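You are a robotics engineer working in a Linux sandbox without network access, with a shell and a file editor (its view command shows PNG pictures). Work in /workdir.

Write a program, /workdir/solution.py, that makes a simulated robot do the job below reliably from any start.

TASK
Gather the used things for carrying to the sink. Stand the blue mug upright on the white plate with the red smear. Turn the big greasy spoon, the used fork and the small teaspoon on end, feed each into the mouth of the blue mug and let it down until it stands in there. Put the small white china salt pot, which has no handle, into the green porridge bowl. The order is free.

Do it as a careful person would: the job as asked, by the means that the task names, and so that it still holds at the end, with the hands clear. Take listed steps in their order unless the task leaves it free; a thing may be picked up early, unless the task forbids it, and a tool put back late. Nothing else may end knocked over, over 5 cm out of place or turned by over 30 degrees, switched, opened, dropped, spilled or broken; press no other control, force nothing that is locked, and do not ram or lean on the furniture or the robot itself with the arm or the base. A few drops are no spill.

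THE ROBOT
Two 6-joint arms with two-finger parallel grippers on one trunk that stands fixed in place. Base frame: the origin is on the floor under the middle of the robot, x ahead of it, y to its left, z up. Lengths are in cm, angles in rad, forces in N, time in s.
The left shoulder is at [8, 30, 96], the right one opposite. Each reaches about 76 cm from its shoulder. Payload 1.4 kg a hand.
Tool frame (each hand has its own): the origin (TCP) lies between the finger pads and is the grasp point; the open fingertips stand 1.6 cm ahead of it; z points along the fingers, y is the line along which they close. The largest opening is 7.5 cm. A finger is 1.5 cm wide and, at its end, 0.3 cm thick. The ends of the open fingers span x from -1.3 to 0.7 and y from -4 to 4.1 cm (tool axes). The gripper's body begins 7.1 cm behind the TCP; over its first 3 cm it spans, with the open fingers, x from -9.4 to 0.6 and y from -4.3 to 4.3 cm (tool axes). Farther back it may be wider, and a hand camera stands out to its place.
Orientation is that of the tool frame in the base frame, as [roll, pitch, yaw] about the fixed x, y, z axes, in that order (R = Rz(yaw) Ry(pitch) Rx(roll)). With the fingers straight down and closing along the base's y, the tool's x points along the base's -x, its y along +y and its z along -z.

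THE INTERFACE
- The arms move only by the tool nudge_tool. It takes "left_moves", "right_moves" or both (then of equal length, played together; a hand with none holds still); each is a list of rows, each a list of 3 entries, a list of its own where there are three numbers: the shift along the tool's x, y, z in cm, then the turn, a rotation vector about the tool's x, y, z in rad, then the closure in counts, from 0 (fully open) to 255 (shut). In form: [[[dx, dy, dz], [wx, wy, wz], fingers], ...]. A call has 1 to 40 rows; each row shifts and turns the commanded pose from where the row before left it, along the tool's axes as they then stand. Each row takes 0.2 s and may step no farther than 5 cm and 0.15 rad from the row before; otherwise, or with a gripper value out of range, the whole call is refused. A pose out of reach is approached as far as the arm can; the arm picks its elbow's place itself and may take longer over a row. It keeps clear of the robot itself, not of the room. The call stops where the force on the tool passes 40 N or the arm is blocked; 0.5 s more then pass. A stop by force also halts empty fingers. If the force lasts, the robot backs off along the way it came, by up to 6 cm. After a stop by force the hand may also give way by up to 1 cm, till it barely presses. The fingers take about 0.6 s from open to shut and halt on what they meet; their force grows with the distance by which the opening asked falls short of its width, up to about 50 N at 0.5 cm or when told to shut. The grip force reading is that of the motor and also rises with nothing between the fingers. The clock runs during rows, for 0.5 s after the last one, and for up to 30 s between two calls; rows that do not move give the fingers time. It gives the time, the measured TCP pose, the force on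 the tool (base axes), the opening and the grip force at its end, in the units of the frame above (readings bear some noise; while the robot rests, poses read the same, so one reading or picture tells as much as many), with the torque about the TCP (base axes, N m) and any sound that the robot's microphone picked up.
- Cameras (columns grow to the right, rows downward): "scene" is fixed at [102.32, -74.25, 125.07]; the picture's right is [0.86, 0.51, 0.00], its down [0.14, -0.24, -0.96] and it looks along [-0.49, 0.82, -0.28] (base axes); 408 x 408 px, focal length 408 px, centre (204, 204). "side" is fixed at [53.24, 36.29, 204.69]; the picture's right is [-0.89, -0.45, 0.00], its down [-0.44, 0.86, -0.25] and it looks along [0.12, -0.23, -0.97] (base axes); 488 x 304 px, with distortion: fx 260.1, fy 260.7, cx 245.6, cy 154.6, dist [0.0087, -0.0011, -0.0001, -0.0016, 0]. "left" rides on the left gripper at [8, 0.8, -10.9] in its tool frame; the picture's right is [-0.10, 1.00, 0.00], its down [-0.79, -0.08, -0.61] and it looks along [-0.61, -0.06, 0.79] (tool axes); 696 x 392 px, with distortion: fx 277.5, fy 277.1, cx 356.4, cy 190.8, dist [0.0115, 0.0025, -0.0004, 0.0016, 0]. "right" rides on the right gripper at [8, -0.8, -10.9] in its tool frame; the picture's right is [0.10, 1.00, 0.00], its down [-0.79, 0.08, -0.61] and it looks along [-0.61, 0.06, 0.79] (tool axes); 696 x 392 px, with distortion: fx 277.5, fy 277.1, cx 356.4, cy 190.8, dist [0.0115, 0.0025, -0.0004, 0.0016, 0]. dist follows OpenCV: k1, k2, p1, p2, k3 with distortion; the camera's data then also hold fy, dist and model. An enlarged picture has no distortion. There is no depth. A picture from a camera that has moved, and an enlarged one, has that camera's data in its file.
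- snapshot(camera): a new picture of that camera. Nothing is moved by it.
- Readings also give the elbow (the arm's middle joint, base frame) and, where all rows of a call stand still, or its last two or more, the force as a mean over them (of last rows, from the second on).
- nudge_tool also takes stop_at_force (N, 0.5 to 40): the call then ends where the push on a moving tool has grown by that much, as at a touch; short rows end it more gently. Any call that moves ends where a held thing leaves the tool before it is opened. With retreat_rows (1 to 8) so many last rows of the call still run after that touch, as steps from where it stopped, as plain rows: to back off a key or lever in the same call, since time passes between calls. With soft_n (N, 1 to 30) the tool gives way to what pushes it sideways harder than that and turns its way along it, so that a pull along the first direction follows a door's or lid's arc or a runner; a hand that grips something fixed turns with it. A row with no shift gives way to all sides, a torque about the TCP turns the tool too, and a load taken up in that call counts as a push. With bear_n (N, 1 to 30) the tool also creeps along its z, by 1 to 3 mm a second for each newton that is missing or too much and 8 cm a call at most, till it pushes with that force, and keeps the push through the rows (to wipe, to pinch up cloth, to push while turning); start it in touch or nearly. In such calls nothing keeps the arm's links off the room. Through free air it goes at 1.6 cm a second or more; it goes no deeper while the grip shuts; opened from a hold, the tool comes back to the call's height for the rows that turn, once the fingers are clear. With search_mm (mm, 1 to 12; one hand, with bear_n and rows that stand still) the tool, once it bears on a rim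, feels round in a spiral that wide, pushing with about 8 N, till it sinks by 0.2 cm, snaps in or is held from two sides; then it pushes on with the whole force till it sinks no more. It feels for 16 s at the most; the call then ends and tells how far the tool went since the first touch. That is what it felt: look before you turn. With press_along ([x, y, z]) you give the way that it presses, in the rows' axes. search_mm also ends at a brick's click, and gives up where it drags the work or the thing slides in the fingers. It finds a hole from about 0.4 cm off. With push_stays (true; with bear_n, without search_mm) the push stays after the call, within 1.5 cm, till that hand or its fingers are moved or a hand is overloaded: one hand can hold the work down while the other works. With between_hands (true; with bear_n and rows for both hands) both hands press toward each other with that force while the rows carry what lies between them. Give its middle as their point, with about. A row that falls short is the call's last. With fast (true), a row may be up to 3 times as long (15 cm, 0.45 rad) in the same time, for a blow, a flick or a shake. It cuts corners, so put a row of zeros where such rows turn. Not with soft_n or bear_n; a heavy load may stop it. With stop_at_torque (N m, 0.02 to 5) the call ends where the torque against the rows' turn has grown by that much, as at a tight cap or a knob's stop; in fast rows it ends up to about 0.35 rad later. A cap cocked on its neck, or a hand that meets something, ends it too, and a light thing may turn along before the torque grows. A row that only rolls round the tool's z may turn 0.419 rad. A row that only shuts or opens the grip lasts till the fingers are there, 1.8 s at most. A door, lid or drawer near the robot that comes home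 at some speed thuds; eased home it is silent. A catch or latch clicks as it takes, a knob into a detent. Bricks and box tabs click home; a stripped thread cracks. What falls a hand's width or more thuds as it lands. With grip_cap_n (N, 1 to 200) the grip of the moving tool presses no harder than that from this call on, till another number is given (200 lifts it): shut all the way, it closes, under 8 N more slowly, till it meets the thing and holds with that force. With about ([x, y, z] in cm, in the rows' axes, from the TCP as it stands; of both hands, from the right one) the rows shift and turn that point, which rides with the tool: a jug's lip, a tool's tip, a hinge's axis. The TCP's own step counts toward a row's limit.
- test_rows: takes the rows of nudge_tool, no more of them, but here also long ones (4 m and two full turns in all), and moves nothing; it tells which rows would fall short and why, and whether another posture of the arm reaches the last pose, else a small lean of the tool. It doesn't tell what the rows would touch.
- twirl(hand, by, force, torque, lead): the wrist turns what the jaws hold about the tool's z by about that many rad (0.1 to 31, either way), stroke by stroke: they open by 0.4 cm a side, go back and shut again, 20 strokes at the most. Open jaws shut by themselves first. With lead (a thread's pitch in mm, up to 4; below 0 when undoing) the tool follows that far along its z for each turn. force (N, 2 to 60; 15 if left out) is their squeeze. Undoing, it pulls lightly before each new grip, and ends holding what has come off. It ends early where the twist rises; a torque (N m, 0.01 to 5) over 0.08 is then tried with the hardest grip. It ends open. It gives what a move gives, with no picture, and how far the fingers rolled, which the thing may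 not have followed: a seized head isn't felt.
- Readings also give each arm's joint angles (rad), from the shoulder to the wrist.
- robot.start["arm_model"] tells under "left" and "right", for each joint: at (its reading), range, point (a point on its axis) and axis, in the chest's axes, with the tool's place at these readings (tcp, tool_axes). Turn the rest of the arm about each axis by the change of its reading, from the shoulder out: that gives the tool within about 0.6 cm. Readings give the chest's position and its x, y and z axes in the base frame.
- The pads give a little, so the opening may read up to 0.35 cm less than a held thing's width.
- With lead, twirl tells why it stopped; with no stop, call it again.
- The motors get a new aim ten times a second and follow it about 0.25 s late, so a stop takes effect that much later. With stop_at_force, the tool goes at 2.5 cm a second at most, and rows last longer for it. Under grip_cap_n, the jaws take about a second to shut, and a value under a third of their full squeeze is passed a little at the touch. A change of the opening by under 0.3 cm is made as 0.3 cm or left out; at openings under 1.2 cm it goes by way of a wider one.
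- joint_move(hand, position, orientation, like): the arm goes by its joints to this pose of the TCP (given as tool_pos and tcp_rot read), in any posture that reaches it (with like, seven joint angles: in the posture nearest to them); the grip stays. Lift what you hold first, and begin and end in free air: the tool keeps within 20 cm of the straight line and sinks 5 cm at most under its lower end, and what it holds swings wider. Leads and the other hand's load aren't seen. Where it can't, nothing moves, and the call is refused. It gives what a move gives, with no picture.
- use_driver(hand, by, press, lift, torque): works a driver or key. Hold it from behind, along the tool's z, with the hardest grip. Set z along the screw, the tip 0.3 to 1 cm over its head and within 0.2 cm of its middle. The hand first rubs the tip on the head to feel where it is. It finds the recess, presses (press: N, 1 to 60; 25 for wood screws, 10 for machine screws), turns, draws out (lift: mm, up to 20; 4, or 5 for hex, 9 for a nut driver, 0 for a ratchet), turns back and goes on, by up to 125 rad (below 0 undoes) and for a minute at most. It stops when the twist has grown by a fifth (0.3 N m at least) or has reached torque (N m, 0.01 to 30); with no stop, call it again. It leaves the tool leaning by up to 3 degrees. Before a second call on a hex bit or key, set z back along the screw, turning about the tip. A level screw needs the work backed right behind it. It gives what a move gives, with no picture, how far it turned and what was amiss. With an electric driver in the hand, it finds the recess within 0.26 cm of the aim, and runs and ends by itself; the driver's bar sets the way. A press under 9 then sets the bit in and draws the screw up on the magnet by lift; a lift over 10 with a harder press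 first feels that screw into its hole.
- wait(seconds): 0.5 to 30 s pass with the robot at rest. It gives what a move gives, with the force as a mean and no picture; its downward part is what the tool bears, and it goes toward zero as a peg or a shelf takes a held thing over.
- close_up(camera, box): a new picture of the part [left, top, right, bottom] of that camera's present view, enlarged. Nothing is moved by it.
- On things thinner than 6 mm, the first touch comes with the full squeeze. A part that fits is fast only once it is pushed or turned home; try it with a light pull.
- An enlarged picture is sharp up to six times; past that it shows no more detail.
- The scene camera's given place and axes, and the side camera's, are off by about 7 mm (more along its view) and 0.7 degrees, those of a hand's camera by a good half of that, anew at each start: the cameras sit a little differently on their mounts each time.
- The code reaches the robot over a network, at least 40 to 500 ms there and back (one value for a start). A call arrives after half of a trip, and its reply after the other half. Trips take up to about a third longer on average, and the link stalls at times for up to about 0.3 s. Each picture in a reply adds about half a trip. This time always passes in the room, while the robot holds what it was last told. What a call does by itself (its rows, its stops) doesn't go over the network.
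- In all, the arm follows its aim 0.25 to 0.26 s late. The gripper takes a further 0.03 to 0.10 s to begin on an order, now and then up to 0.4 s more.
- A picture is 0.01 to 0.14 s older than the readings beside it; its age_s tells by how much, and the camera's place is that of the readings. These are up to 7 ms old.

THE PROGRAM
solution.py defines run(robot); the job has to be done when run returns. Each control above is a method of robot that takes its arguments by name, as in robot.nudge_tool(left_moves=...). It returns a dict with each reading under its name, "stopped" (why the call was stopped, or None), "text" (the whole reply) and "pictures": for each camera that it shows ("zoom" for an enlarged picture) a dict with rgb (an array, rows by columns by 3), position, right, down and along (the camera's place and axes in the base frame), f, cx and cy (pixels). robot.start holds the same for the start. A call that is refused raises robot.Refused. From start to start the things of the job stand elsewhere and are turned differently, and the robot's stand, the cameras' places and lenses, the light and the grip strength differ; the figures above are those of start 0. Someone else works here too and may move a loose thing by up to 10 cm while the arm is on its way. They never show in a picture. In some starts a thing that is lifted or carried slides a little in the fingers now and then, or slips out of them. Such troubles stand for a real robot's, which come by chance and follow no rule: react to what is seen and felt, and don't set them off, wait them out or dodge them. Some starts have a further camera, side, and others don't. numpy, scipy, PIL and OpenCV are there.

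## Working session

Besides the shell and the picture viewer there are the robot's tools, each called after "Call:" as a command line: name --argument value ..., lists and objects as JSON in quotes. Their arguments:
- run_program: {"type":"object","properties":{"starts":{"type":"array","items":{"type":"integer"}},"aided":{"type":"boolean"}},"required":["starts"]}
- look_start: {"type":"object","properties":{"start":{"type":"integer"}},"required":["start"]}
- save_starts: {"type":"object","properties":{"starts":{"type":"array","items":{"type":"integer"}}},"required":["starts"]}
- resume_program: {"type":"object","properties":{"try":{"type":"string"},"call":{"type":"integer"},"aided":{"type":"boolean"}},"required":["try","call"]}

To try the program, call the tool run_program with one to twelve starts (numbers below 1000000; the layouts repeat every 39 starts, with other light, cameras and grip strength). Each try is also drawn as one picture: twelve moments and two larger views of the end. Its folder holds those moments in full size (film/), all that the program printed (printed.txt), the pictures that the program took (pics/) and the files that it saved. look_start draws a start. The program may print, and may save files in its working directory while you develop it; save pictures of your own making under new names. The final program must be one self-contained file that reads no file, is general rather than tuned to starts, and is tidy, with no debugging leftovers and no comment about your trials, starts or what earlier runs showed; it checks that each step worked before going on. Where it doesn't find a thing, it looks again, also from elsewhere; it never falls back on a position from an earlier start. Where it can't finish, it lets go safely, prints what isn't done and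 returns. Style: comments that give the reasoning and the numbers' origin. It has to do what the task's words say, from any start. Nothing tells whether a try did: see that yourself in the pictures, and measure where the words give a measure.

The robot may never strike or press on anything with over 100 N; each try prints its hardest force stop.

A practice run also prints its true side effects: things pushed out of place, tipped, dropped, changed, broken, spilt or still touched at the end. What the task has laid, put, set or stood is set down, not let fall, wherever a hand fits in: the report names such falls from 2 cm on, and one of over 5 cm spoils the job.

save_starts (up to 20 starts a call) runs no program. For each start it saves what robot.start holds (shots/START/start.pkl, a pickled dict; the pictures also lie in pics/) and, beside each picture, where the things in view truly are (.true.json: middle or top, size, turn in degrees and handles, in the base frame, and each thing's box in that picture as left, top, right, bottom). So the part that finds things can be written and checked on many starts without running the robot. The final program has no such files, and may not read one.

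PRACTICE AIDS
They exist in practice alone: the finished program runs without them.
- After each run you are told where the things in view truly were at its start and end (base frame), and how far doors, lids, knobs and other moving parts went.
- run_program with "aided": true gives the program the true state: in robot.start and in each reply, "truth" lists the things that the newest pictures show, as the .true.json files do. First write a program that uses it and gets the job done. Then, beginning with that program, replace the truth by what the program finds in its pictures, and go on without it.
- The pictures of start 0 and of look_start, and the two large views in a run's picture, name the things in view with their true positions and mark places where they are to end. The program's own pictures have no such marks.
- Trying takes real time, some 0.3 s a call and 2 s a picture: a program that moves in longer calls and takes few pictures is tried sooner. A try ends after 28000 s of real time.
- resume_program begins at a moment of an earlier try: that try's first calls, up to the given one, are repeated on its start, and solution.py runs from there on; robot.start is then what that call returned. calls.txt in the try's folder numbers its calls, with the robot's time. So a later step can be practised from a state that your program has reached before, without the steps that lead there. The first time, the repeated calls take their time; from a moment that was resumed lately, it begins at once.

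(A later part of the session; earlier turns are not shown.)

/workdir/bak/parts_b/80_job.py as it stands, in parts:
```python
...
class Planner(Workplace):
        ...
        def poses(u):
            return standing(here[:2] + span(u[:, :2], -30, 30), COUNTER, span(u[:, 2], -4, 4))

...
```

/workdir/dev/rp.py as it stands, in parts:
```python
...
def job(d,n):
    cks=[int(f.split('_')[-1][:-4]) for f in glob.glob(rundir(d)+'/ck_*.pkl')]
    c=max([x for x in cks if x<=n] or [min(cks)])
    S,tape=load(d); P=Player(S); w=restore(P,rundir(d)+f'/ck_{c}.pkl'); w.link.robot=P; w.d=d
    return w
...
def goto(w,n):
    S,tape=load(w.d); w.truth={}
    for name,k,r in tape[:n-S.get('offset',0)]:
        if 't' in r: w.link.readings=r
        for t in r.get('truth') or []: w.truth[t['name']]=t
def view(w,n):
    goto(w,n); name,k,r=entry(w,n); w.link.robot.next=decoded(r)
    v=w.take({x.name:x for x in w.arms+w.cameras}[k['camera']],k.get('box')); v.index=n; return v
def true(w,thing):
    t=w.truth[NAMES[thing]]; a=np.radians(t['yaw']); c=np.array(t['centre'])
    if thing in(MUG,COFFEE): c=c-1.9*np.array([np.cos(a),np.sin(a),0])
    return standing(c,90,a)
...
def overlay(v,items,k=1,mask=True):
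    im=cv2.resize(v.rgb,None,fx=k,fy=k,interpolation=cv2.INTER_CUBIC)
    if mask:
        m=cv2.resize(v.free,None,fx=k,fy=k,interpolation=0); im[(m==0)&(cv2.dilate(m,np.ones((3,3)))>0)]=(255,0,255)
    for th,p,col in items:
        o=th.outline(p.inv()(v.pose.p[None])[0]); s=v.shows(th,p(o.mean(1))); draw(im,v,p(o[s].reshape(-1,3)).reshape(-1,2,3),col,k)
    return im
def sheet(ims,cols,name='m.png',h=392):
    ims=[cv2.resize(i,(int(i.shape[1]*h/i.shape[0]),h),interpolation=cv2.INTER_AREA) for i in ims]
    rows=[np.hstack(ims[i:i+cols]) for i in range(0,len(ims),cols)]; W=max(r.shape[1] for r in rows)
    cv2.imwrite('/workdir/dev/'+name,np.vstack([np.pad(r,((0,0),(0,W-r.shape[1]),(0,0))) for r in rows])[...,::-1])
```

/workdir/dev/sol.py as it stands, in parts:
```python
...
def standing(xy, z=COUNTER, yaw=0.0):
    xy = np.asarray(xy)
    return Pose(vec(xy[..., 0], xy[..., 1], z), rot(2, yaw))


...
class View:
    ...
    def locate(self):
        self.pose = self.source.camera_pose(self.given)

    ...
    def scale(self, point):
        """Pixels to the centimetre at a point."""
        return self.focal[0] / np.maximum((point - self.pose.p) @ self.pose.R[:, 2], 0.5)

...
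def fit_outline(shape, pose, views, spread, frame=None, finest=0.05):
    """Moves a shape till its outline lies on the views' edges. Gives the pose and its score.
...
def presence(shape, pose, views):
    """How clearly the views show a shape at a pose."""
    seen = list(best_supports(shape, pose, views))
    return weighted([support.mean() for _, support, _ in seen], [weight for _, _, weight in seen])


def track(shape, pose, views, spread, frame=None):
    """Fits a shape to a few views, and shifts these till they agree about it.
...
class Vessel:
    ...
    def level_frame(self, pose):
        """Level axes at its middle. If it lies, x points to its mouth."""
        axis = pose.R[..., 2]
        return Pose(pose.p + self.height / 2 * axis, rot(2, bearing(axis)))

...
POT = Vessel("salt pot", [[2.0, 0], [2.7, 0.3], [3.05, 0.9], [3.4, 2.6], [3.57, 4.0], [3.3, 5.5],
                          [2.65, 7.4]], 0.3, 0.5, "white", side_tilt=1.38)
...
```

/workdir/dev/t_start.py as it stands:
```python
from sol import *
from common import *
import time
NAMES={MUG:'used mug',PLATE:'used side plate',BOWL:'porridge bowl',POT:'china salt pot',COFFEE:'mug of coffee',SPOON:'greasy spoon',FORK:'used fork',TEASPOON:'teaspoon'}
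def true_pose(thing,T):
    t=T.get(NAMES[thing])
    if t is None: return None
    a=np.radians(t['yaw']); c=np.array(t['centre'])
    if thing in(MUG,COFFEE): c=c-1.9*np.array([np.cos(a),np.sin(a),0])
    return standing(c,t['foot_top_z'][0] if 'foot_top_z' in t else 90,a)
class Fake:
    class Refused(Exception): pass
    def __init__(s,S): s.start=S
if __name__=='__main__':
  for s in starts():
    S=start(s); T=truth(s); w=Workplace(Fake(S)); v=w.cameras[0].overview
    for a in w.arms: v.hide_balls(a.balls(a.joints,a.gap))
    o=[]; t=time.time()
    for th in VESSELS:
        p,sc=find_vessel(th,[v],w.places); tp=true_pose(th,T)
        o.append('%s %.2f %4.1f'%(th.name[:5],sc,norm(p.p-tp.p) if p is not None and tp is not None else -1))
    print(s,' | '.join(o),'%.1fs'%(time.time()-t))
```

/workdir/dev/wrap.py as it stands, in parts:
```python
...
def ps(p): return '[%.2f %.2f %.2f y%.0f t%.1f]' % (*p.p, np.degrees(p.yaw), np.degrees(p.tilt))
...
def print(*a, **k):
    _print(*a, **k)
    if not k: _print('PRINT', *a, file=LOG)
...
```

```bash
cd /workdir/dev; ./lg 026_start125 100 240 'settle'; cat tr.py
```

```text
BROUGHT fork True t 347.0 TRUE [47.2, -13.1, 99.2] y93.0 t133
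172-172 plan_grasp(big spoon) -> (right [54.43 -32.38 91.86 y-113 t165.5]) 
 presence big spoon [53.68 -34.76 90.23 y-114 t0.0] 0.58 sc:0.45 si:0.39 le:0.38 ri:0.83 ERR [-0.4 0.3 0.2] y-114.0 t0
 presence big spoon [53.81 -34.87 90.10 y-114 t0.0] 0.55 sc:0.46 si:0.00 le:0.39 ri:0.73 ERR [-0.3 0.2 0.1] y-114.0 t0
 186-187 touch_down(2 1.80) at [54.71 -32.61 91.81 y-113 t164.7] gap 0.81
 172-187 take_hold(right big spoon HandleHold [54.43 -32.38 91.86 y-113 t165.5]) 
 presence big spoon [53.72 -34.75 93.31 y-116 t4.0] 0.44 sc:0.34 si:0.00 le:0.36 ri:0.65 ERR [-0.2 0.2 -0.3] y-116.0 t0
 194-194 measure_load grasp p[2.79 0.39 1.7 ] r[167. 3. -22.] gap 0.81
 194-194 plan_homing(right) 0.91 [49.85 -10.38 99.89 y165 t71.1] [49.85 -10.38 111.69 y165 t71.1]) 
 presence big spoon [49.09 -10.23 111.79 y158 t75.7] 0.45 sc:0.64 si:0.38 le:0.54 ri:0.30 ERR [-0.4 -0. -0.5] y164.0 t76
 200-200 measure_load grasp p[2.75 0.5 1.14] r[160. 7. -16.] gap 0.81
 presence blue mug [46.85 -10.21 90.51 y91 t0.0] 0.43 sc:0.63 si:0.44 le:0.33 ri:0.00 ERR [-0.3 0.1 -0.2] y91.0 t0
 200-200 plan_homing(right) 0.84 [49.88 -10.72 99.89 y164 t71.1] [49.88 -10.72 111.69 y164 t71.1]) 
 203-204 touch_down(1 7.00) at [49.17 -10.51 107.41 y173 t95.8] gap 0.81
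 204-205 touch_down(2 4.66) at [49.00 -10.61 105.17 y-179 t96.6] gap 0.81
 presence big spoon [49.17 -9.90 102.52 y157 t64.5] 0.66 sc:0.59 si:0.76 le:0.00 ri:0.00 ERR [-0.6 0.4 -0.4] y159.0 t63
 209-209 measure_load grasp p[2.61 0.83 0.22] r[154. 12. -29.] gap 0.81
 201 lower(right [49.88 -10.72 99.89 y164 t71.1] 7.00 1.50) SETBACK the big spoon does not go down far enough
194 put_in(right) SETBACK the big spoon does not go down far enough
PRINT Setback: the big spoon does not go down far enough.
 211-212 withdraw(left) 
210-212 recover() 
 212-212 plan_homing(right) 2.75 [51.24 -10.58 99.85 y143 t74.7] [51.24 -10.58 111.65 y143 t74.7]) 
 presence big spoon [51.26 -10.83 111.81 y148 t74.7] 0.43 sc:0.53 si:0.56 le:0.42 ri:0.31 ERR [-0.5 0.1 -0.5] y145.0 t73
 218-218 measure_load grasp p[2.81 0.73 0.34] r[153. 9. -28.] gap 0.81
 presence blue mug [46.70 -9.86 90.40 y91 t0.0] 0.43 sc:0.63 si:0.46 le:0.32 ri:0.00 ERR [-0.4 0.4 -0.3] y91.0 t0
 218-218 plan_homing(right) 2.57 [51.09 -10.20 99.85 y143 t74.7] [51.09 -10.20 111.65 y143 t74.7]) 
 222-223 touch_down(1 7.00) at [50.46 -10.93 106.72 y56 t88.0] gap 0.81
 223-224 touch_down(2 4.19) at [50.51 -10.94 106.63 y54 t87.6] gap 0.81
 presence big spoon [50.97 -9.95 104.36 y138 t75.8] 0.51 sc:0.48 si:0.56 le:0.43 ri:0.00 ERR [-0.7 0.4 -0.2] y138.0 t73
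 228-228 measure_load grasp p[2.4 0.77 0.04] r[147. 14. -33.] gap 0.81
 220 lower(right [51.09 -10.20 99.85 y143 t74.7] 7.00 2.00) SETBACK the big spoon does not go down far enough
212 put_in(right) SETBACK the big spoon does not go down far enough
PRINT Setback: the big spoon does not go down far enough.
 230-231 withdraw(left) 
229-231 recover() 
 231-231 plan_rest(right) -> [49.51 -31.12 90.00 y-131 t0.0] 
 234-235 touch_down(1 2.50) at [51.12 -29.43 91.64 y-114 t140.6] gap 0.81
 233-235 lower(right [49.51 -31.12 90.00 y-131 t0.0] 2.50 2.50) gap 0.81
 presence big spoon [50.15 -31.23 90.09 y-131 t0.0] 0.36 sc:0.52 si:0.37 le:0.38 ri:0.26 ERR [-0.7 0.6 0.1] y-131.0 t14
231-241 lay_aside(right) 
BROUGHT big spoon False t 502.9 TRUE [50.8, -31.8, 90.9] y-131.0 t14
241-241 plan_grasp(big spoon) -> (right [52.71 -28.26 91.64 y-131 t159.7]) 
 presence big spoon [50.12 -31.31 90.10 y-131 t0.0] 0.45 sc:0.49 si:0.29 le:0.37 ri:0.49 ERR [-0.7 0.5 0.1] y-131.0 t14
 presence big spoon [50.65 -31.52 89.86 y-128 t0.0] 0.51 sc:0.55 si:0.00 le:0.35 ri:0.63 ERR [-0.2 0.3 -0.1] y-131.0 t14
 255-256 touch_down(2 1.80) at [53.12 -28.25 91.76 y-128 t159.3] gap 0.95
 241-256 take_hold(right big spoon HandleHold [52.71 -28.26 91.64 y-131 t159.7]) 
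 presence big spoon [50.28 -31.25 93.44 y-131 t12.7] 0.33 sc:0.42 si:0.00 le:0.26 ri:0.34 ERR [-0.2 0.4 -0.6] y-131.0 t17
 presence big spoon [50.23 -31.23 93.61 y-129 t12.6] 0.37 sc:0.37 si:0.00 le:0.25 ri:0.50 ERR [-0.3 0.4 -0.4] y-131.0 t17
 262-262 measure_load grasp p[4.65 0.49 0.61] r[164. 5. -34.] gap 0.95
 262-262 plan_homing(right) 2.91 [51.08 -9.81 99.81 y-151 t72.5] [51.08 -9.81 111.61 y-151 t72.5]) 
 presence big spoon [50.62 -9.83 111.65 y-143 t76.5] 0.35 sc:0.41 si:0.30 le:0.32 ri:0.35 ERR [-0.1 -0.2 -0.5] y-144.0 t76
 presence big spoon [50.96 -9.91 111.56 y-144 t75.7] 0.36 sc:0.36 si:0.22 le:0.33 ri:0.44 ERR [ 0.3 -0.3 -0.6] y-144.0 t76
 269-269 measure_load grasp p[4.73 0.44 0.27] r[165. 5. -28.] gap 0.92
 presence blue mug [46.84 -9.94 90.49 y91 t0.0] 0.39 sc:0.62 si:0.39 le:0.31 ri:0.00 ERR [-0.3 0.4 -0.2] y91.0 t0
 269-269 plan_homing(right) 2.59 [51.22 -9.90 99.81 y-151 t72.5] [51.22 -9.90 111.61 y-151 t72.5]) 
 274-275 touch_down(1 7.00) at [50.83 -8.64 108.92 y-87 t85.0] gap 0.16
 275-276 touch_down(2 4.47) at [50.78 -8.75 107.55 y-85 t84.6] gap 0.16
 presence big spoon [50.03 -8.30 103.37 y176 t79.8] 0.51 sc:0.49 si:0.41 le:0.38 ri:0.66 ERR [-0.3 -0. -0.4] y172.0 t81
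 presence big spoon [49.62 -10.41 104.92 y-164 t117.0] 0.37 sc:0.44 si:0.22 le:0.23 ri:0.55 ERR [-0.1 -0.5 0.6] y172.0 t81
 presence big spoon [49.04 -10.76 103.91 y-159 t112.0] 0.27 sc:0.39 si:0.17 le:0.20 ri:0.00 ERR [-0.9 -0.8 -0.3] y172.0 t81
 280-280 measure_load grasp p[ 3.88 1.31 -1.23] r[ 90. 35. -25.] gap 0.16
 272 lower(right [51.22 -9.90 99.81 y-151 t72.5] 7.00 2.50) SETBACK the big spoon does not go down far enough
262 put_in(right) SETBACK the big spoon does not go down far enough
PRINT Setback: the big spoon does not go down far enough.
 282-283 withdraw(left) 
281-283 recover() 
 283-283 plan_homing(right) 4.75 [49.49 -10.11 99.77 y-178 t83.8] [49.49 -10.11 111.57 y-178 t83.8]) 
 presence big spoon [50.34 -10.24 111.56 y179 t89.3] 0.5 sc:0.48 si:0.37 le:0.39 ri:0.63 ERR [-0.3 -0.1 -0.5] y-178.0 t88
 presence big spoon [50.27 -12.81 112.40 y-119 t109.9] 0.39 sc:0.34 si:0.13 le:0.12 ri:0.70 ERR [-0.2 -1. -0. ] y-178.0 t88
 presence big spoon [50.82 -12.66 112.48 y-158 t119.9] 0.42 sc:0.09 si:0.10 le:0.09 ri:0.72 ERR [ 0.4 -0.9 -0.1] y-178.0 t88
 289-289 measure_load grasp p[ 4.47 1.32 -0.34] r[ 85. 26. -10.] gap 0.16
 presence blue mug [46.91 -10.30 90.35 y95 t0.0] 0.42 sc:0.58 si:0.45 le:0.33 ri:0.00 ERR [-0.3 -0. -0.3] y91.0 t0
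 289-289 plan_homing(right) 2.90 [49.56 -10.49 99.77 y-179 t83.8] [49.56 -10.49 111.57 y-179 t83.8]) 
 presence big spoon [49.57 -10.33 111.70 y-171 t81.6] 0.47 sc:0.44 si:0.35 le:0.36 ri:0.57 ERR [-0.5 -0.1 -0.4] y-176.0 t81
 presence big spoon [50.72 -12.66 114.02 y-145 t115.2] 0.33 sc:0.28 si:0.19 le:0.20 ri:0.50 ERR [ 1. -0.8 1.4] y-176.0 t81
 presence big spoon [52.32 -12.50 116.01 y-121 t112.1] 0.29 sc:0.15 si:0.06 le:0.67 ri:0.45 ERR [ 2.8 -0.7 3.5] y-176.0 t81
 294-294 measure_load grasp p[ 4.44 1.36 -0.42] r[ 85. 22. -10.] gap 0.16
 presence blue mug [46.70 -10.06 90.52 y91 t0.0] 0.4 sc:0.60 si:0.43 le:0.31 ri:0.00 ERR [-0.4 0.2 -0.2] y91.0 t0
 294-294 plan_homing(right) 2.91 [49.35 -10.24 99.77 y-179 t83.8] [49.35 -10.24 111.57 y-179 t83.8]) 
 298-299 touch_down(1 7.00) at [49.95 -10.55 107.16 y-117 t93.5] gap 0.16
 299-300 touch_down(2 2.79) at [49.88 -10.57 103.84 y-117 t93.4] gap 0.16
 296-300 lower(right [49.35 -10.24 99.77 y-179 t83.8] 7.00 3.00) gap 0.16
 presence blue mug [46.65 -9.90 90.49 y91 t0.0] 0.4 sc:0.50 si:0.45 le:0.31 ERR [-0.5 0.4 -0.2] y91.0 t0
 in mug 0.40 before 0.08 ERR [-0.5 0.5 0.1] y172.0 t58
BROUGHT big spoon True t 635.4 TRUE [49.5, -11.4, 99.1] y172.0 t58
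306-306 plan_grasp(teaspoon) -> (right [43.20 -45.49 91.66 y118 t173.4]) 
 presence teaspoon [41.50 -42.23 90.08 y118 t0.0] 0.56 sc:0.44 si:0.60 le:0.37 ri:0.84 ERR [-0.3 0.5 0.1] y117.0 t0
 presence teaspoon [41.66 -42.32 89.88 y118 t0.0] 0.56 sc:0.49 si:0.58 le:0.37 ri:0.72 ERR [-0.1 0.4 -0.1] y117.0 t0
 321-322 touch_down(2 1.80) at [43.06 -45.63 91.59 y118 t173.5] gap 0.70
 306-322 take_hold(right teaspoon HandleHold [43.20 -45.49 91.66 y118 t173.4]) 
 presence teaspoon [41.34 -42.34 93.52 y119 t5.2] 0.5 sc:0.32 si:0.55 le:0.37 ri:0.58 ERR [-0.1 0.6 -0.4] y119.0 t10
 328-328 measure_load grasp p[ 3.9 -0.05 1.55] r[-175. 2. 14.] gap 0.70
 328-328 plan_homing(right) 0.89 [47.79 -10.05 97.79 y174 t72.7] [47.79 -10.05 109.59 y174 t72.7]) 
"""tr.py run thing from to arm: truth and readings per call"""
from rp import *
d,name,a,b,an=sys.argv[1:6]; a,b=int(a),int(b); w=job(d,a); arm=[x for x in w.arms if x.name==an][0]
last=None
for n in range(a,b+1):
    goto(w,n); nm,k,r=entry(w,n); t=[t for t in r.get('truth') or [] if t['name']==name]
    rows=k.get(an+'_moves')
    if nm=='nudge_tool' and not rows: continue
    print(n,nm[:5],k.get('camera',''),len(rows) if rows else '',ps(arm.pose),'gap %.2f gf %.0f'%(arm.gap,arm.reading('grip_force')),np.array(arm.reading('contact_force')).round(), (t[0]['centre'],t[0]['yaw'],t[0]['tilt']) if t else '', r.get('stopped') or '')
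```

```bash
cd /workdir/dev; cat rp.py; python3 tr.py 026_start117 'used mug' 86 95 right; python3 tr.py 026_start117 'used mug' 118 135 right
```

```text
"""offline replay from a checkpoint: at(d, n) gives a Job as at checkpoint <= n and the views since"""
import os,sys,glob,pickle,time
src=open('/workdir/dev/sol.py').read()+open('/workdir/dev/wrap.py').read().replace("open('log.txt', 'w', buffering=1)","open(os.devnull,'w')")
exec(compile(src,'sol.py','exec'))
np.set_printoptions(suppress=True,linewidth=200,precision=2)
_T={}
def rundir(d):
    return d if os.path.isdir(d) else glob.glob(f'/workdir/runs/{d}*')[0]
def load(d):
    if d not in _T:
        S,tape=pickle.load(open(rundir(d)+'/tape.pkl','rb')); _T[d]=S,tape
    return _T[d]
def decoded(r):
    for p in r.get('pictures',{}).values():
        if p['rgb'].ndim<3: p['rgb']=cv2.imdecode(p['rgb'],cv2.IMREAD_COLOR)
    return r
class Player:
    class Refused(Exception): pass
    def __init__(s,S): s.start=S; s.next=None
    def snapshot(s,**k): return s.next
    def close_up(s,**k): return s.next
def job(d,n):
    cks=[int(f.split('_')[-1][:-4]) for f in glob.glob(rundir(d)+'/ck_*.pkl')]
    c=max([x for x in cks if x<=n] or [min(cks)])
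    S,tape=load(d); P=Player(S); w=restore(P,rundir(d)+f'/ck_{c}.pkl'); w.link.robot=P; w.d=d
    return w
def entry(w,n):
    S,tape=load(w.d); return tape[n-1-S.get('offset',0)]
def goto(w,n):
    S,tape=load(w.d); w.truth={}
    for name,k,r in tape[:n-S.get('offset',0)]:
        if 't' in r: w.link.readings=r
        for t in r.get('truth') or []: w.truth[t['name']]=t
def view(w,n):
    goto(w,n); name,k,r=entry(w,n); w.link.robot.next=decoded(r)
    v=w.take({x.name:x for x in w.arms+w.cameras}[k['camera']],k.get('box')); v.index=n; return v
def true(w,thing):
    t=w.truth[NAMES[thing]]; a=np.radians(t['yaw']); c=np.array(t['centre'])
    if thing in(MUG,COFFEE): c=c-1.9*np.array([np.cos(a),np.sin(a),0])
    return standing(c,90,a)
def draw(im,v,segs,col=(255,0,0),k=1):
    for a,b in v.project(segs):
        if abs(a).max()<5000 and abs(b).max()<5000: cv2.line(im,tuple(((a+.5)*k*16-8).astype(int)),tuple(((b+.5)*k*16-8).astype(int)),col,1,cv2.LINE_AA,4)
def overlay(v,items,k=1,mask=True):
    im=cv2.resize(v.rgb,None,fx=k,fy=k,interpolation=cv2.INTER_CUBIC)
    if mask:
        m=cv2.resize(v.free,None,fx=k,fy=k,interpolation=0); im[(m==0)&(cv2.dilate(m,np.ones((3,3)))>0)]=(255,0,255)
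    for th,p,col in items:
        o=th.outline(p.inv()(v.pose.p[None])[0]); s=v.shows(th,p(o.mean(1))); draw(im,v,p(o[s].reshape(-1,3)).reshape(-1,2,3),col,k)
    return im
def sheet(ims,cols,name='m.png',h=392):
    ims=[cv2.resize(i,(int(i.shape[1]*h/i.shape[0]),h),interpolation=cv2.INTER_AREA) for i in ims]
    rows=[np.hstack(ims[i:i+cols]) for i in range(0,len(ims),cols)]; W=max(r.shape[1] for r in rows)
    cv2.imwrite('/workdir/dev/'+name,np.vstack([np.pad(r,((0,0),(0,W-r.shape[1]),(0,0))) for r in rows])[...,::-1])
86 close left  [78.59 -30.06 98.20 y-76 t94.0] gap 3.16 gf 0 [-4. -0.  2.] ([82.9, -24.7, 94.7], -112.0, 0) 
87 close right  [78.59 -30.06 98.20 y-76 t94.0] gap 3.16 gf 0 [-4. -0.  2.] ([82.9, -24.7, 94.7], -112.0, 0) 
88 nudge  2 [78.21 -30.16 96.84 y-76 t95.6] gap 3.16 gf 0 [ 8. -0. -1.] ([82.9, -24.7, 94.7], -112.0, 0) 
89 nudge  3 [78.19 -30.20 98.36 y-76 t94.4] gap 3.16 gf 0 [ 3.  0. -2.] ([82.9, -24.7, 94.7], -112.0, 0) 
90 nudge  6 [80.44 -29.98 100.62 y-75 t91.7] gap 3.16 gf 0 [-9. -1.  1.] ([83.1, -24.7, 94.7], -111.0, 0) 
91 nudge  6 [80.63 -29.99 100.55 y-76 t91.5] gap 3.14 gf 0 [-9. -0.  2.] ([83.1, -24.7, 94.7], -109.0, 0) 
92 nudge  6 [80.65 -29.95 100.41 y-76 t91.1] gap 3.14 gf 0 [-3. -2.  5.] ([83.2, -24.7, 94.7], -109.0, 0) 
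93 nudge  6 [80.64 -30.15 101.16 y-76 t89.5] gap 3.16 gf 0 [ 2. -2.  1.] ([83.2, -24.7, 94.7], -109.0, 0) stopped in row 6 (right hand): the arm was blocked (hand on something outside); the commanded pose is now the measured one
94 nudge  2 [80.66 -30.19 101.02 y-76 t89.8] gap 3.16 gf 0 [ 0. -1.  1.] ([83.2, -24.7, 94.7], -109.0, 0) 
95 nudge  7 [76.86 -30.85 99.66 y-76 t91.9] gap 3.16 gf 0 [ 8.  1. -1.] ([83.1, -24.7, 94.7], -110.0, 0) 
118 close left  [78.82 -29.54 98.26 y-74 t92.7] gap 3.16 gf 0 [-7.  1.  1.] ([83.1, -24.7, 94.7], -110.0, 0) 
119 close right  [78.82 -29.54 98.26 y-74 t92.7] gap 3.16 gf 0 [-7.  1.  1.] ([83.1, -24.7, 94.7], -110.0, 0) 
120 nudge  2 [78.14 -29.84 96.72 y-75 t94.6] gap 3.16 gf 0 [ 5.  1. -2.] ([83.1, -24.7, 94.7], -110.0, 0) 
121 nudge  3 [78.03 -30.06 98.81 y-75 t93.0] gap 3.16 gf 0 [ 6. -0. -1.] ([83.1, -24.7, 94.7], -110.0, 0) 
122 nudge  2 [78.05 -30.13 98.73 y-75 t93.1] gap 3.16 gf 0 [ 1.  1. -0.] ([83.1, -24.7, 94.7], -110.0, 0) 
123 nudge  2 [78.04 -30.08 98.70 y-75 t93.2] gap 3.16 gf 0 [1. 0. 0.] ([83.1, -24.7, 94.7], -110.0, 0) 
124 nudge  2 [78.06 -30.00 98.64 y-75 t93.2] gap 3.16 gf 0 [-0.  1.  0.] ([83.1, -24.7, 94.7], -110.0, 0) 
125 nudge  6 [80.27 -30.10 98.95 y-75 t92.4] gap 3.16 gf 0 [-10.  -0.   1.] ([83.5, -24.8, 94.7], -104.0, 0) 
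126 nudge  2 [80.37 -29.05 98.10 y-74 t93.5] gap 3.16 gf 0 [-9. -0.  0.] ([83.6, -24.7, 94.7], -103.0, 0) 
127 nudge  2 [80.39 -29.29 98.18 y-74 t93.5] gap 3.16 gf 0 [-11.   1.   1.] ([83.6, -24.7, 94.7], -103.0, 0) 
128 nudge  3 [81.88 -29.02 98.15 y-75 t93.5] gap 3.16 gf 0 [-9.  0.  1.] ([83.6, -24.7, 94.7], -103.0, 0) 
129 nudge  2 [81.90 -28.82 98.66 y-74 t92.4] gap 1.26 gf 50 [-8. -0.  0.] ([83.4, -24.8, 94.8], -99.0, 1) 
130 nudge  2 [81.95 -28.82 98.73 y-75 t92.9] gap 1.26 gf 50 [-4.  1. -1.] ([83.4, -24.8, 94.9], -99.0, 1) 
131 nudge  2 [81.91 -28.76 98.81 y-75 t92.8] gap 1.26 gf 50 [ 9.  0. -2.] ([83.4, -24.8, 94.9], -99.0, 1) 
132 nudge  29 [74.53 -25.84 98.65 y-36 t93.0] gap 1.26 gf 50 [ 9. -1. -1.] ([73.0, -21.3, 94.9], -60.0, 1) 
133 nudge  7 [74.37 -25.79 98.62 y-36 t92.3] gap 1.26 gf 50 [0. 1. 2.] ([72.9, -21.2, 95.0], -60.0, 2) 
134 nudge  2 [74.22 -25.65 98.30 y-35 t92.4] gap 3.16 gf 0 [-2.  0.  2.] ([73.0, -21.3, 94.7], -62.0, 0) 
135 nudge  7 [71.88 -28.73 96.49 y-35 t93.2] gap 3.16 gf 0 [ 8. -1. -2.] ([73.1, -21.7, 94.7], -73.0, 0) 
```

```bash
cd /workdir/dev; python3 tr.py 026_start144 'china salt pot' 30 50 right; ls ../runs/026_start144/pics | head -60 | tr '\n' ' '
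```

```text
30 nudge  15 [22.26 -41.40 111.71 y143 t139.9] gap 7.50 gf 0 [ 1. -2.  2.] ([40.3, -1.8, 93.7], 89.0, 0) 
31 nudge  2 [22.23 -41.33 111.62 y143 t140.2] gap 7.50 gf 0 [ 0. -2.  0.] ([40.3, -1.8, 93.7], 89.0, 0) 
33 nudge  17 [34.90 -3.61 107.41 y165 t108.0] gap 7.50 gf 0 [ 1. -1.  1.] ([40.3, -1.8, 93.7], 89.0, 0) 
34 close scene  [34.90 -3.61 107.41 y165 t108.0] gap 7.50 gf 0 [ 1. -1.  1.] ([40.3, -1.8, 93.7], 89.0, 0) 
35 close left  [34.90 -3.61 107.41 y165 t108.0] gap 7.50 gf 0 [ 1. -1.  1.] ([40.3, -1.8, 93.7], 89.0, 0) 
36 nudge  6 [35.71 -2.04 99.90 y-171 t115.8] gap 7.50 gf 0 [-0.  1.  1.] ([40.3, -1.8, 93.7], 89.0, 0) 
37 close scene  [35.71 -2.04 99.90 y-171 t115.8] gap 7.50 gf 0 [-0.  1.  1.] ([40.3, -1.8, 93.7], 89.0, 0) 
38 close left  [35.71 -2.04 99.90 y-171 t115.8] gap 7.50 gf 0 [-0.  1.  1.] ([40.3, -1.8, 93.7], 89.0, 0) 
39 close right  [35.71 -2.04 99.90 y-171 t115.8] gap 7.50 gf 0 [-0.  1.  1.] ([40.3, -1.8, 93.7], 89.0, 0) 
40 nudge  2 [35.00 -1.55 99.85 y-170 t115.8] gap 7.50 gf 0 [ 0. -2.  2.] ([40.3, -1.8, 93.7], 89.0, 0) 
41 nudge  7 [36.96 -1.23 97.60 y-172 t115.9] gap 7.50 gf 0 [-1. -0.  1.] ([40.3, -1.8, 93.7], 89.0, 0) 
42 nudge  6 [38.56 -1.25 96.06 y-170 t116.0] gap 7.50 gf 0 [-1. -1.  2.] ([40.4, -1.7, 93.7], 91.0, 0) 
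43 nudge  2 [38.66 -1.13 95.92 y-171 t115.7] gap 7.50 gf 0 [0. 1. 2.] ([40.5, -1.6, 93.7], 92.0, 0) 
44 nudge  2 [38.68 -0.85 95.81 y-171 t115.8] gap 0.00 gf 41 [-0. -1.  2.] ([44.0, -2.4, 93.7], -81.0, 0) 
45 nudge  2 [38.64 -0.79 95.72 y-172 t115.8] gap 7.50 gf 0 [-1.  0.  1.] ([44.0, -2.4, 93.7], -81.0, 0) 
46 nudge  9 [35.07 -1.67 99.04 y-170 t116.7] gap 7.50 gf 0 [ 1. -2. -2.] ([44.0, -2.4, 93.7], -81.0, 0) 
48 nudge  8 [34.15 -3.07 107.30 y164 t107.9] gap 7.50 gf 0 [ 2. -0. -3.] ([44.0, -2.4, 93.7], -81.0, 0) 
49 nudge  17 [22.09 -41.00 111.47 y143 t140.7] gap 7.50 gf 0 [ 0.  1. -3.] ([44.0, -2.4, 93.7], -81.0, 0) 
50 close scene  [22.09 -41.00 111.47 y143 t140.7] gap 7.50 gf 0 [ 0.  1. -3.] ([44.0, -2.4, 93.7], -81.0, 0) 
000_left.json 000_left.png 000_right.json 000_right.png 000_scene.json 000_scene.png 000_side.json 000_side.png 004_scene.json 004_scene.png 005_zoom.json 005_zoom.png 008_left.json 008_left.png 010_left.json 010_left.png 013_left.json 013_left.png 015_left.json 015_left.png 018_left.json 018_left.png 020_left.json 020_left.png 025_right.json 025_right.png 027_right.json 027_right.png 030_right.json 030_right.png 032_right.json 032_right.png 035_right.json 035_right.png 038_right.json 038_right.png 045_zoom.json 045_zoom.png 046_zoom.json 046_zoom.png 048_zoom.json 048_zoom.png 049_zoom.json 049_zoom.png 050_zoom.json 050_zoom.png 064_zoom.json 064_zoom.png 067_left.json 067_left.png 069_left.json 069_left.png 073_right.json 073_right.png 076_right.json 076_right.png 082_zoom.json 082_zoom.png 083_zoom.json 083_zoom.png 
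```

```bash
cd /workdir/dev; cat > t_a.py <<'EOF'
from rp import *
w=job('026_start144',30)
vs=[view(w,n) for n in (37,38,39)]
goto(w,39); arm=w.arms[1]; vs[2].doubt=0.15
tr=true(w,POT); old=w.poses[POT]
print('old',ps(old),'true',ps(tr))
for v in vs: 
    p,s=fit_outline(POT,old,[v],[1.5,1.5,0.0,0,0,0],POT.level_frame(old)); print(v.source.name,ps(p),s, v.scale(old.p))
old=standing([39.53,-1.03])
ims=[overlay(v,[(POT,old,(255,0,0)),(POT,tr,(0,255,0))]) for v in vs]
for k in range(4):
    for v in vs: v.locate()
    p,s=track(POT,old,vs,[1.5,1.5,0.4,0,0,0],POT.level_frame(old)); print(ps(p),s,[round(presence(POT,p,[v]),2) for v in vs])
vs2=[view(w,n) for n in (68,69,70)]
ims+=[overlay(v,[(POT,true(w,POT),(0,255,0))]) for v in vs2]
sheet(ims,3)
EOF
python3 t_a.py
```

```text
old [40.07 -1.40 90.00 y0 t0.0] true [40.30 -1.80 90.00 y89 t0.0]
scene [40.18 -2.84 90.00 y0 t0.0] 0.4102241098880768 19.717388986855113
left [39.44 -0.43 90.00 y0 t0.0] 0.4689251482486725 19.91204858709031
right [40.51 -1.65 90.00 y0 t0.0] 0.20677067339420319 22.332800652369485
[39.44 -1.20 89.98 y0 t0.0] 0.4679156134875654 [np.float64(0.57), np.float64(0.6), np.float64(0.32)]
[39.45 -1.11 89.97 y0 t0.0] 0.41548967284965455 [np.float64(0.56), np.float64(0.6), np.float64(0.21)]
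[39.55 -1.58 90.00 y0 t0.0] 0.47846856132682536 [np.float64(0.55), np.float64(0.61), np.float64(0.35)]
[39.45 -1.15 90.02 y0 t0.0] 0.44249893010159785 [np.float64(0.57), np.float64(0.6), np.float64(0.26)]
```

View /workdir/dev/m.png

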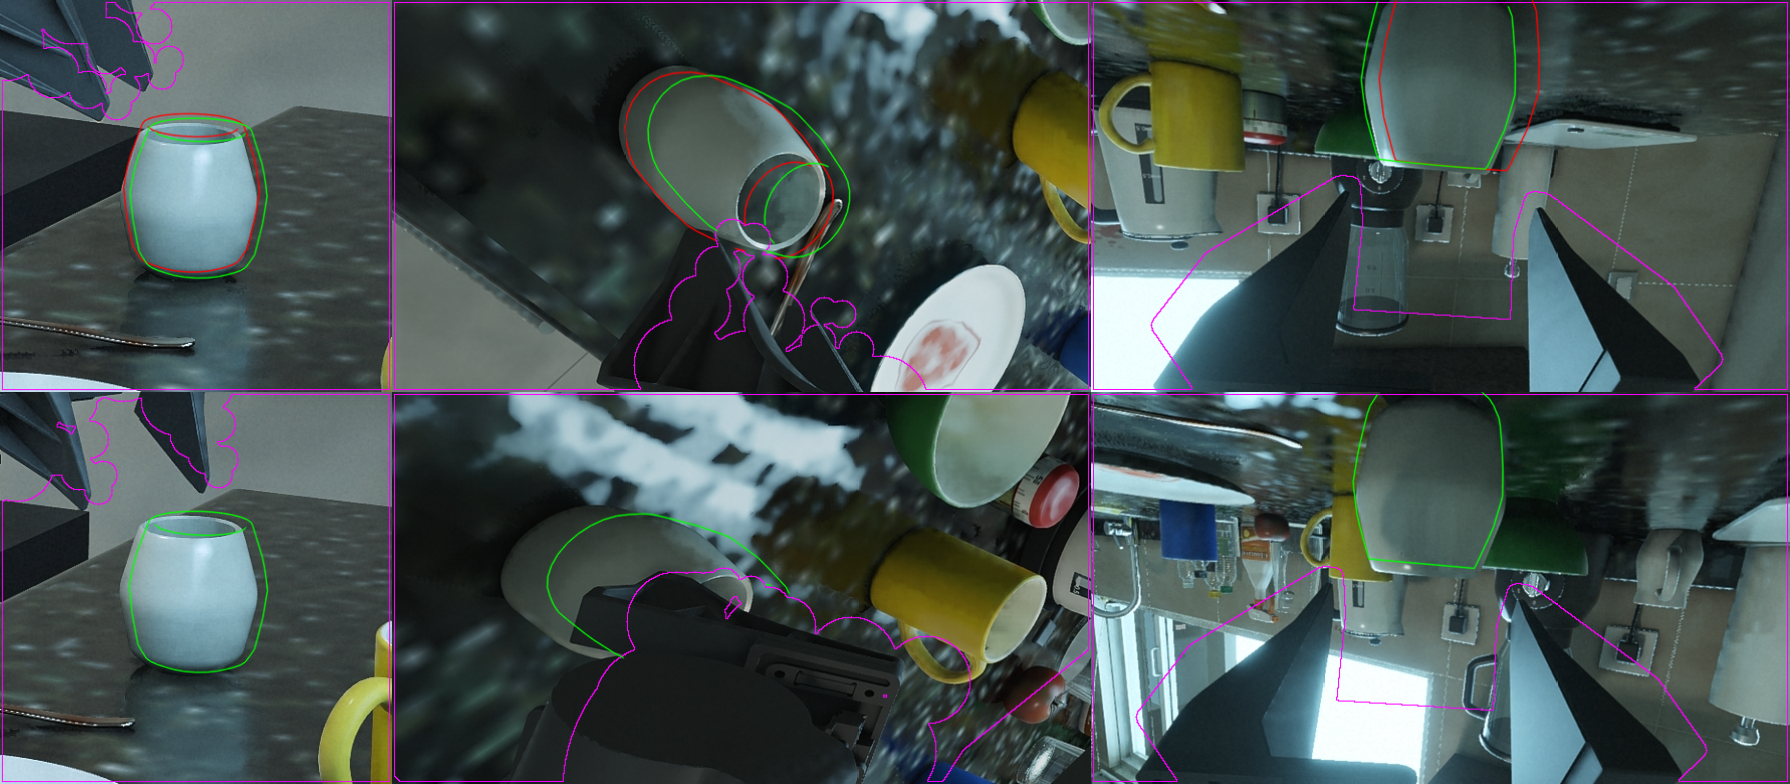

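```bash
cd /workdir/runs; grep -h 'PRINT' 016_*/log.txt 017_*/log.txt 026_*/log.txt | sed -E 's/stopped in row [0-9]+//; s/; the commanded.*//' | sort | uniq -c | sort -rn; echo; grep -c 'does not go down' 01[67]_*/log.txt 026_*/log.txt | grep -v ':0'; echo; grep -h 'BROUGHT fork True' 01[67]_*/log.txt 026_*/log.txt | awk '{print $NF, $(NF-1)}' | tr '\n' ';'; echo; grep -h -B3 'lower(.*7.00' 01[67]_*/log.txt 026_*/log.txt | grep -c 'touch_down(2'; grep -h 'lower(.*7.00' 01[67]_*/log.txt 026_*/log.txt | wc -l
```

```text
     24 PRINT Setback: the blue mug cannot be found.
     12 PRINT Setback: the salt pot is not where it was.
     10 PRINT Setback: the right arm was stopped:  (right hand): the held thing left the tool
     10 PRINT Setback: no hand gets at the blue mug.
      9 PRINT Setback: the left arm was stopped:  (left hand): the held thing left the tool
      8 PRINT Setback: no hand gets at the salt pot.
      7 PRINT Setback: the blue mug is not between the jaws.
      6 PRINT Setback: there is no free way.
      6 PRINT Setback: the big spoon is not where it was.
      4 PRINT Setback: the salt pot cannot be found.
      4 PRINT Setback: the left arm cannot reach along its way.
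      3 PRINT Setback: the right arm was stopped:  (right hand): the arm was blocked (hand on something outside)
      3 PRINT Setback: the big spoon does not go down far enough.
      3 PRINT Not done: the teaspoon has not been put into the blue mug.
      3 PRINT Not done: the salt pot has not been put into the green bowl.
      3 PRINT Not done: the blue mug has not been put on the plate.
      3 PRINT Not done: the big spoon has not been put into the blue mug.
      2 PRINT Setback: the teaspoon is not where it was.
      2 PRINT Setback: the fork is not where it was.
      2 PRINT Setback: the fork cannot be found.
      2 PRINT Not done: the fork has not been put into the blue mug.
      1 PRINT Setback: the teaspoon is not between the jaws.
      1 PRINT Setback: the teaspoon cannot be found.
      1 PRINT Setback: the salt pot is not between the jaws.
      1 PRINT Setback: the left arm was stopped:  (right hand): the held thing left the tool
      1 PRINT Setback: the blue mug is not where it was.
      1 PRINT Setback: the big spoon is not between the jaws.

026_start125/log.txt:9

t60 y112.0;t61 y151.0;t61 y162.0;t61 y-142.0;t60 y137.0;t60 y-174.0;t60 y141.0;t61 y-119.0;t60 y175.0;t61 y145.0;t61 y128.0;t61 y108.0;t60 y-168.0;t60 y134.0;t60 y151.0;t60 y178.0;t60 y153.0;t60 y156.0;t61 y-152.0;t61 y-159.0;t61 y-125.0;t60 y153.0;t61 y-165.0;t60 y-180.0;t133 y93.0;t61 y-171.0;t61 y162.0;t60 y143.0;t60 y139.0;t61 y-168.0;t61 y142.0;t60 y-150.0;t61 y-176.0;
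72
100
```

```bash
cd /workdir/dev; cat t_dry.py
```

```text
"""dry run of the whole job with perfect kinematics and sight; args: mode, starts"""
from t_start import *
import sys, sol, os, traceback
mode=sys.argv[1]
def setq(a,P):
    r=a.link.readings; r[a.name+'_tool_pos']=np.array(P.p); r[a.name+'_tcp_rot']=Rotation.from_matrix(np.array(P.R)).as_euler('xyz')
class Dry(Job):
    def glance(s,*a): return []
    def confirm(s,thing,views): s.missing.discard(thing); return s.poses[thing]
    def measure_load(s,*a): pass
    def seek(s,thing): s.missing.discard(thing)
    def find_in_mug(s,thing,way,*a):
        u=RANDOM.random((1,5)); u[0,4]=np.clip(.4+.17*RANDOM.normal(),0,1); s.in_mug[thing]=thing.stood(u,way-s.poses[MUG].yaw)[0]; s.missing.discard(thing); del s.poses[thing]
    def lower(s,arm,goal,feel,short): arm.move(goal.shifted(feel*UP)*arm.grasp.inv()); arm.move(goal*arm.grasp.inv())
    def lay_aside(s,arm): s.notes.append('aside'); Job.lay_aside(s,arm); s.notes[-1]+='%.0f'%np.degrees(s.poses[s.cur].tilt)
    def draw_mug(s,arm,hold,tool,end):
        p=s.poses[MUG]; Job.draw_mug(s,arm,hold,tool,end); s.poses[MUG]=end*tool.inv()*p; s.notes.append('turn%.0f slide%.0f'%(np.degrees((end*tool.inv()).turn()[2]),norm(end.p-tool.p)))
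    def take_hold(s,arm,thing,hold,tool): s.cur=thing; s.notes.append('%s:%s%s t%.0f'%(thing.name[:4],arm.name[0],hold.__name__[0],np.degrees(np.pi-tool.tilt))); Job.take_hold(s,arm,thing,hold,tool)
def send(a,rows,**o):
    w=W[0]
    for p,r,c in rows:
        P=a.read_pose*Pose.of(np.r_[p,r]); setq(a,P); w.rows+=1
        q,m=a.read_ik(P); w.margin=min(w.margin,m)
        b=a.balls(q,a.gap)[:-3]
        if a.load: b=np.vstack([b,carry_balls(P*a.grasp,a.load.balls)])
        for name,(back,half) in w.others.items():
            l=np.abs(back(b[:,:3]))-half; d=(norm(np.maximum(l,0))+np.minimum(l.max(1),0)-b[:,3]).min(); w.near[name]=min(w.near.get(name,99),d)
            if d<0.5 and 'V' in os.environ: print('  near',name,round(d,1),w.notes[-1],a.name,'load' if a.load else '',P.p.round(1),[f.name for f in traceback.extract_stack()][-7:-2], int((norm(np.maximum(l,0))+np.minimum(l.max(1),0)-b[:,3]).argmin()),len(b))
        a.link.readings[a.name+'_finger_gap']=max(7.5*(1-c/255),sum(a.hold.widths)/2 if a.hold and c==255 else 0)
def touch(a,force,distance,then=()):
    if then: a.move(a.pose.shifted(-1.2*UP)); a.open_to(0)
Arm.send=send; Arm.touch_down=touch; W=[0]
def world(s):
    S=start(s); T=truth(s); w=W[0]=Dry(Fake(S)); w.link.readings=dict(S); w.notes=[]; w.near={}; w.rows=0; w.margin=9
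    for a in w.arms: setq(a,a.read_fk(PARKED))
    for th in VESSELS+CUTLERY:
        p=true_pose(th,T)
        if p is not None:
            w.poses[th]=standing(p.p,90,p.yaw); w.missing.discard(th); w.extent.append(w.poses[th].p+circle(20 if th is PLATE else th.size+3,0,8))
    w.others={n:(Pose(t['centre'],rot(2,np.radians(t['yaw']))).inv(),np.array(t['size'])/2) for n,t in T.items() if n not in NAMES.values() and t.get('size') and t.get('yaw') is not None and 'centre' in t and t['centre'][2]>89}
    pts=np.vstack([p(th.hull) for th,p in w.poses.items()])[:,:2]; w.worktop=ConvexHull(pts).equations; w.worktop[:,2]-=5
    w.stone=w.places[w.off_stone(w.places)<0]
    for n,(back,half) in w.others.items(): w.stone=w.stone[(np.abs(back(w.stone))-half)[:,:2].max(1)>1]
    if 'dish brush' in w.others:
        back,half=w.others['dish brush']; c=w.places+1.8*UP; c=c[(np.abs(back(c))<half*[1,.6,1]).all(1)]
        for th in VESSELS:
            if th in w.poses: c=c[norm(c-w.poses[th].p)>th.size+1]
        w.clutter=c
    return w
for s in ([int(x) for x in sys.argv[3:]] or [x for x in starts() if x<39 and x not in (15,19)][int(sys.argv[2])::2]):
    w=world(s); t=time.time(); RANDOM.random(int(os.environ.get('FAR',0)))
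    if mode in('pot','mug'):
        th=POT if mode=='pot' else MUG; yaw=RANDOM.uniform(-np.pi,np.pi); p=w.poses[th].p
        for _ in range(1000 if 'FAR' in os.environ else 0):  # somewhere near the way to its home
            c=p+RANDOM.uniform(0,1)*(w.poses[HOMES[th]].p-p)+vec(*RANDOM.normal(size=2)*5,0)
            if w.off_stone(c)<0 and all(t is th or t.distance(q.inv()((c+vec(0,0,[1.5,3.5]))))[:].min()>th.radius+1.5 for t,q in w.poses.items()) and (not len(w.clutter) or norm(w.clutter-c).min()>7): p=c; break
        near=min(w.arms,key=lambda a:norm(a.base-p)); d=(near.base-p)*[1,1,0]; p=p+d/norm(d)*max(norm(d)-62,0)*(th is MUG)
        w.poses[th]=placed(rot(2,yaw)@rot(1,th.side_tilt)@rot(2,RANDOM.choice([-1.1,1.1])),th.height/2*UP,p+th.radius*UP); w.notes.append('r%.0f mouth%4.0f'%(norm(d),np.degrees(wrap(yaw-bearing(-d)))))
        w.fruitless.update({x:9 for x in HOMES if x is not th})
    sol.print=lambda x: w.notes.append('['+x[9:22]+']')
    w.work()
    print('%2d'%s,'OK ' if all(w.is_home(x) for x in HOMES if w.fruitless[x]<9) else 'BAD',' '.join(w.notes)[:330],'| m%.2f rows %d'%(w.margin,w.rows),{k:round(float(v),1) for k,v in w.near.items() if v<2.5},'%.0fs'%(time.time()-t),flush=True)
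```

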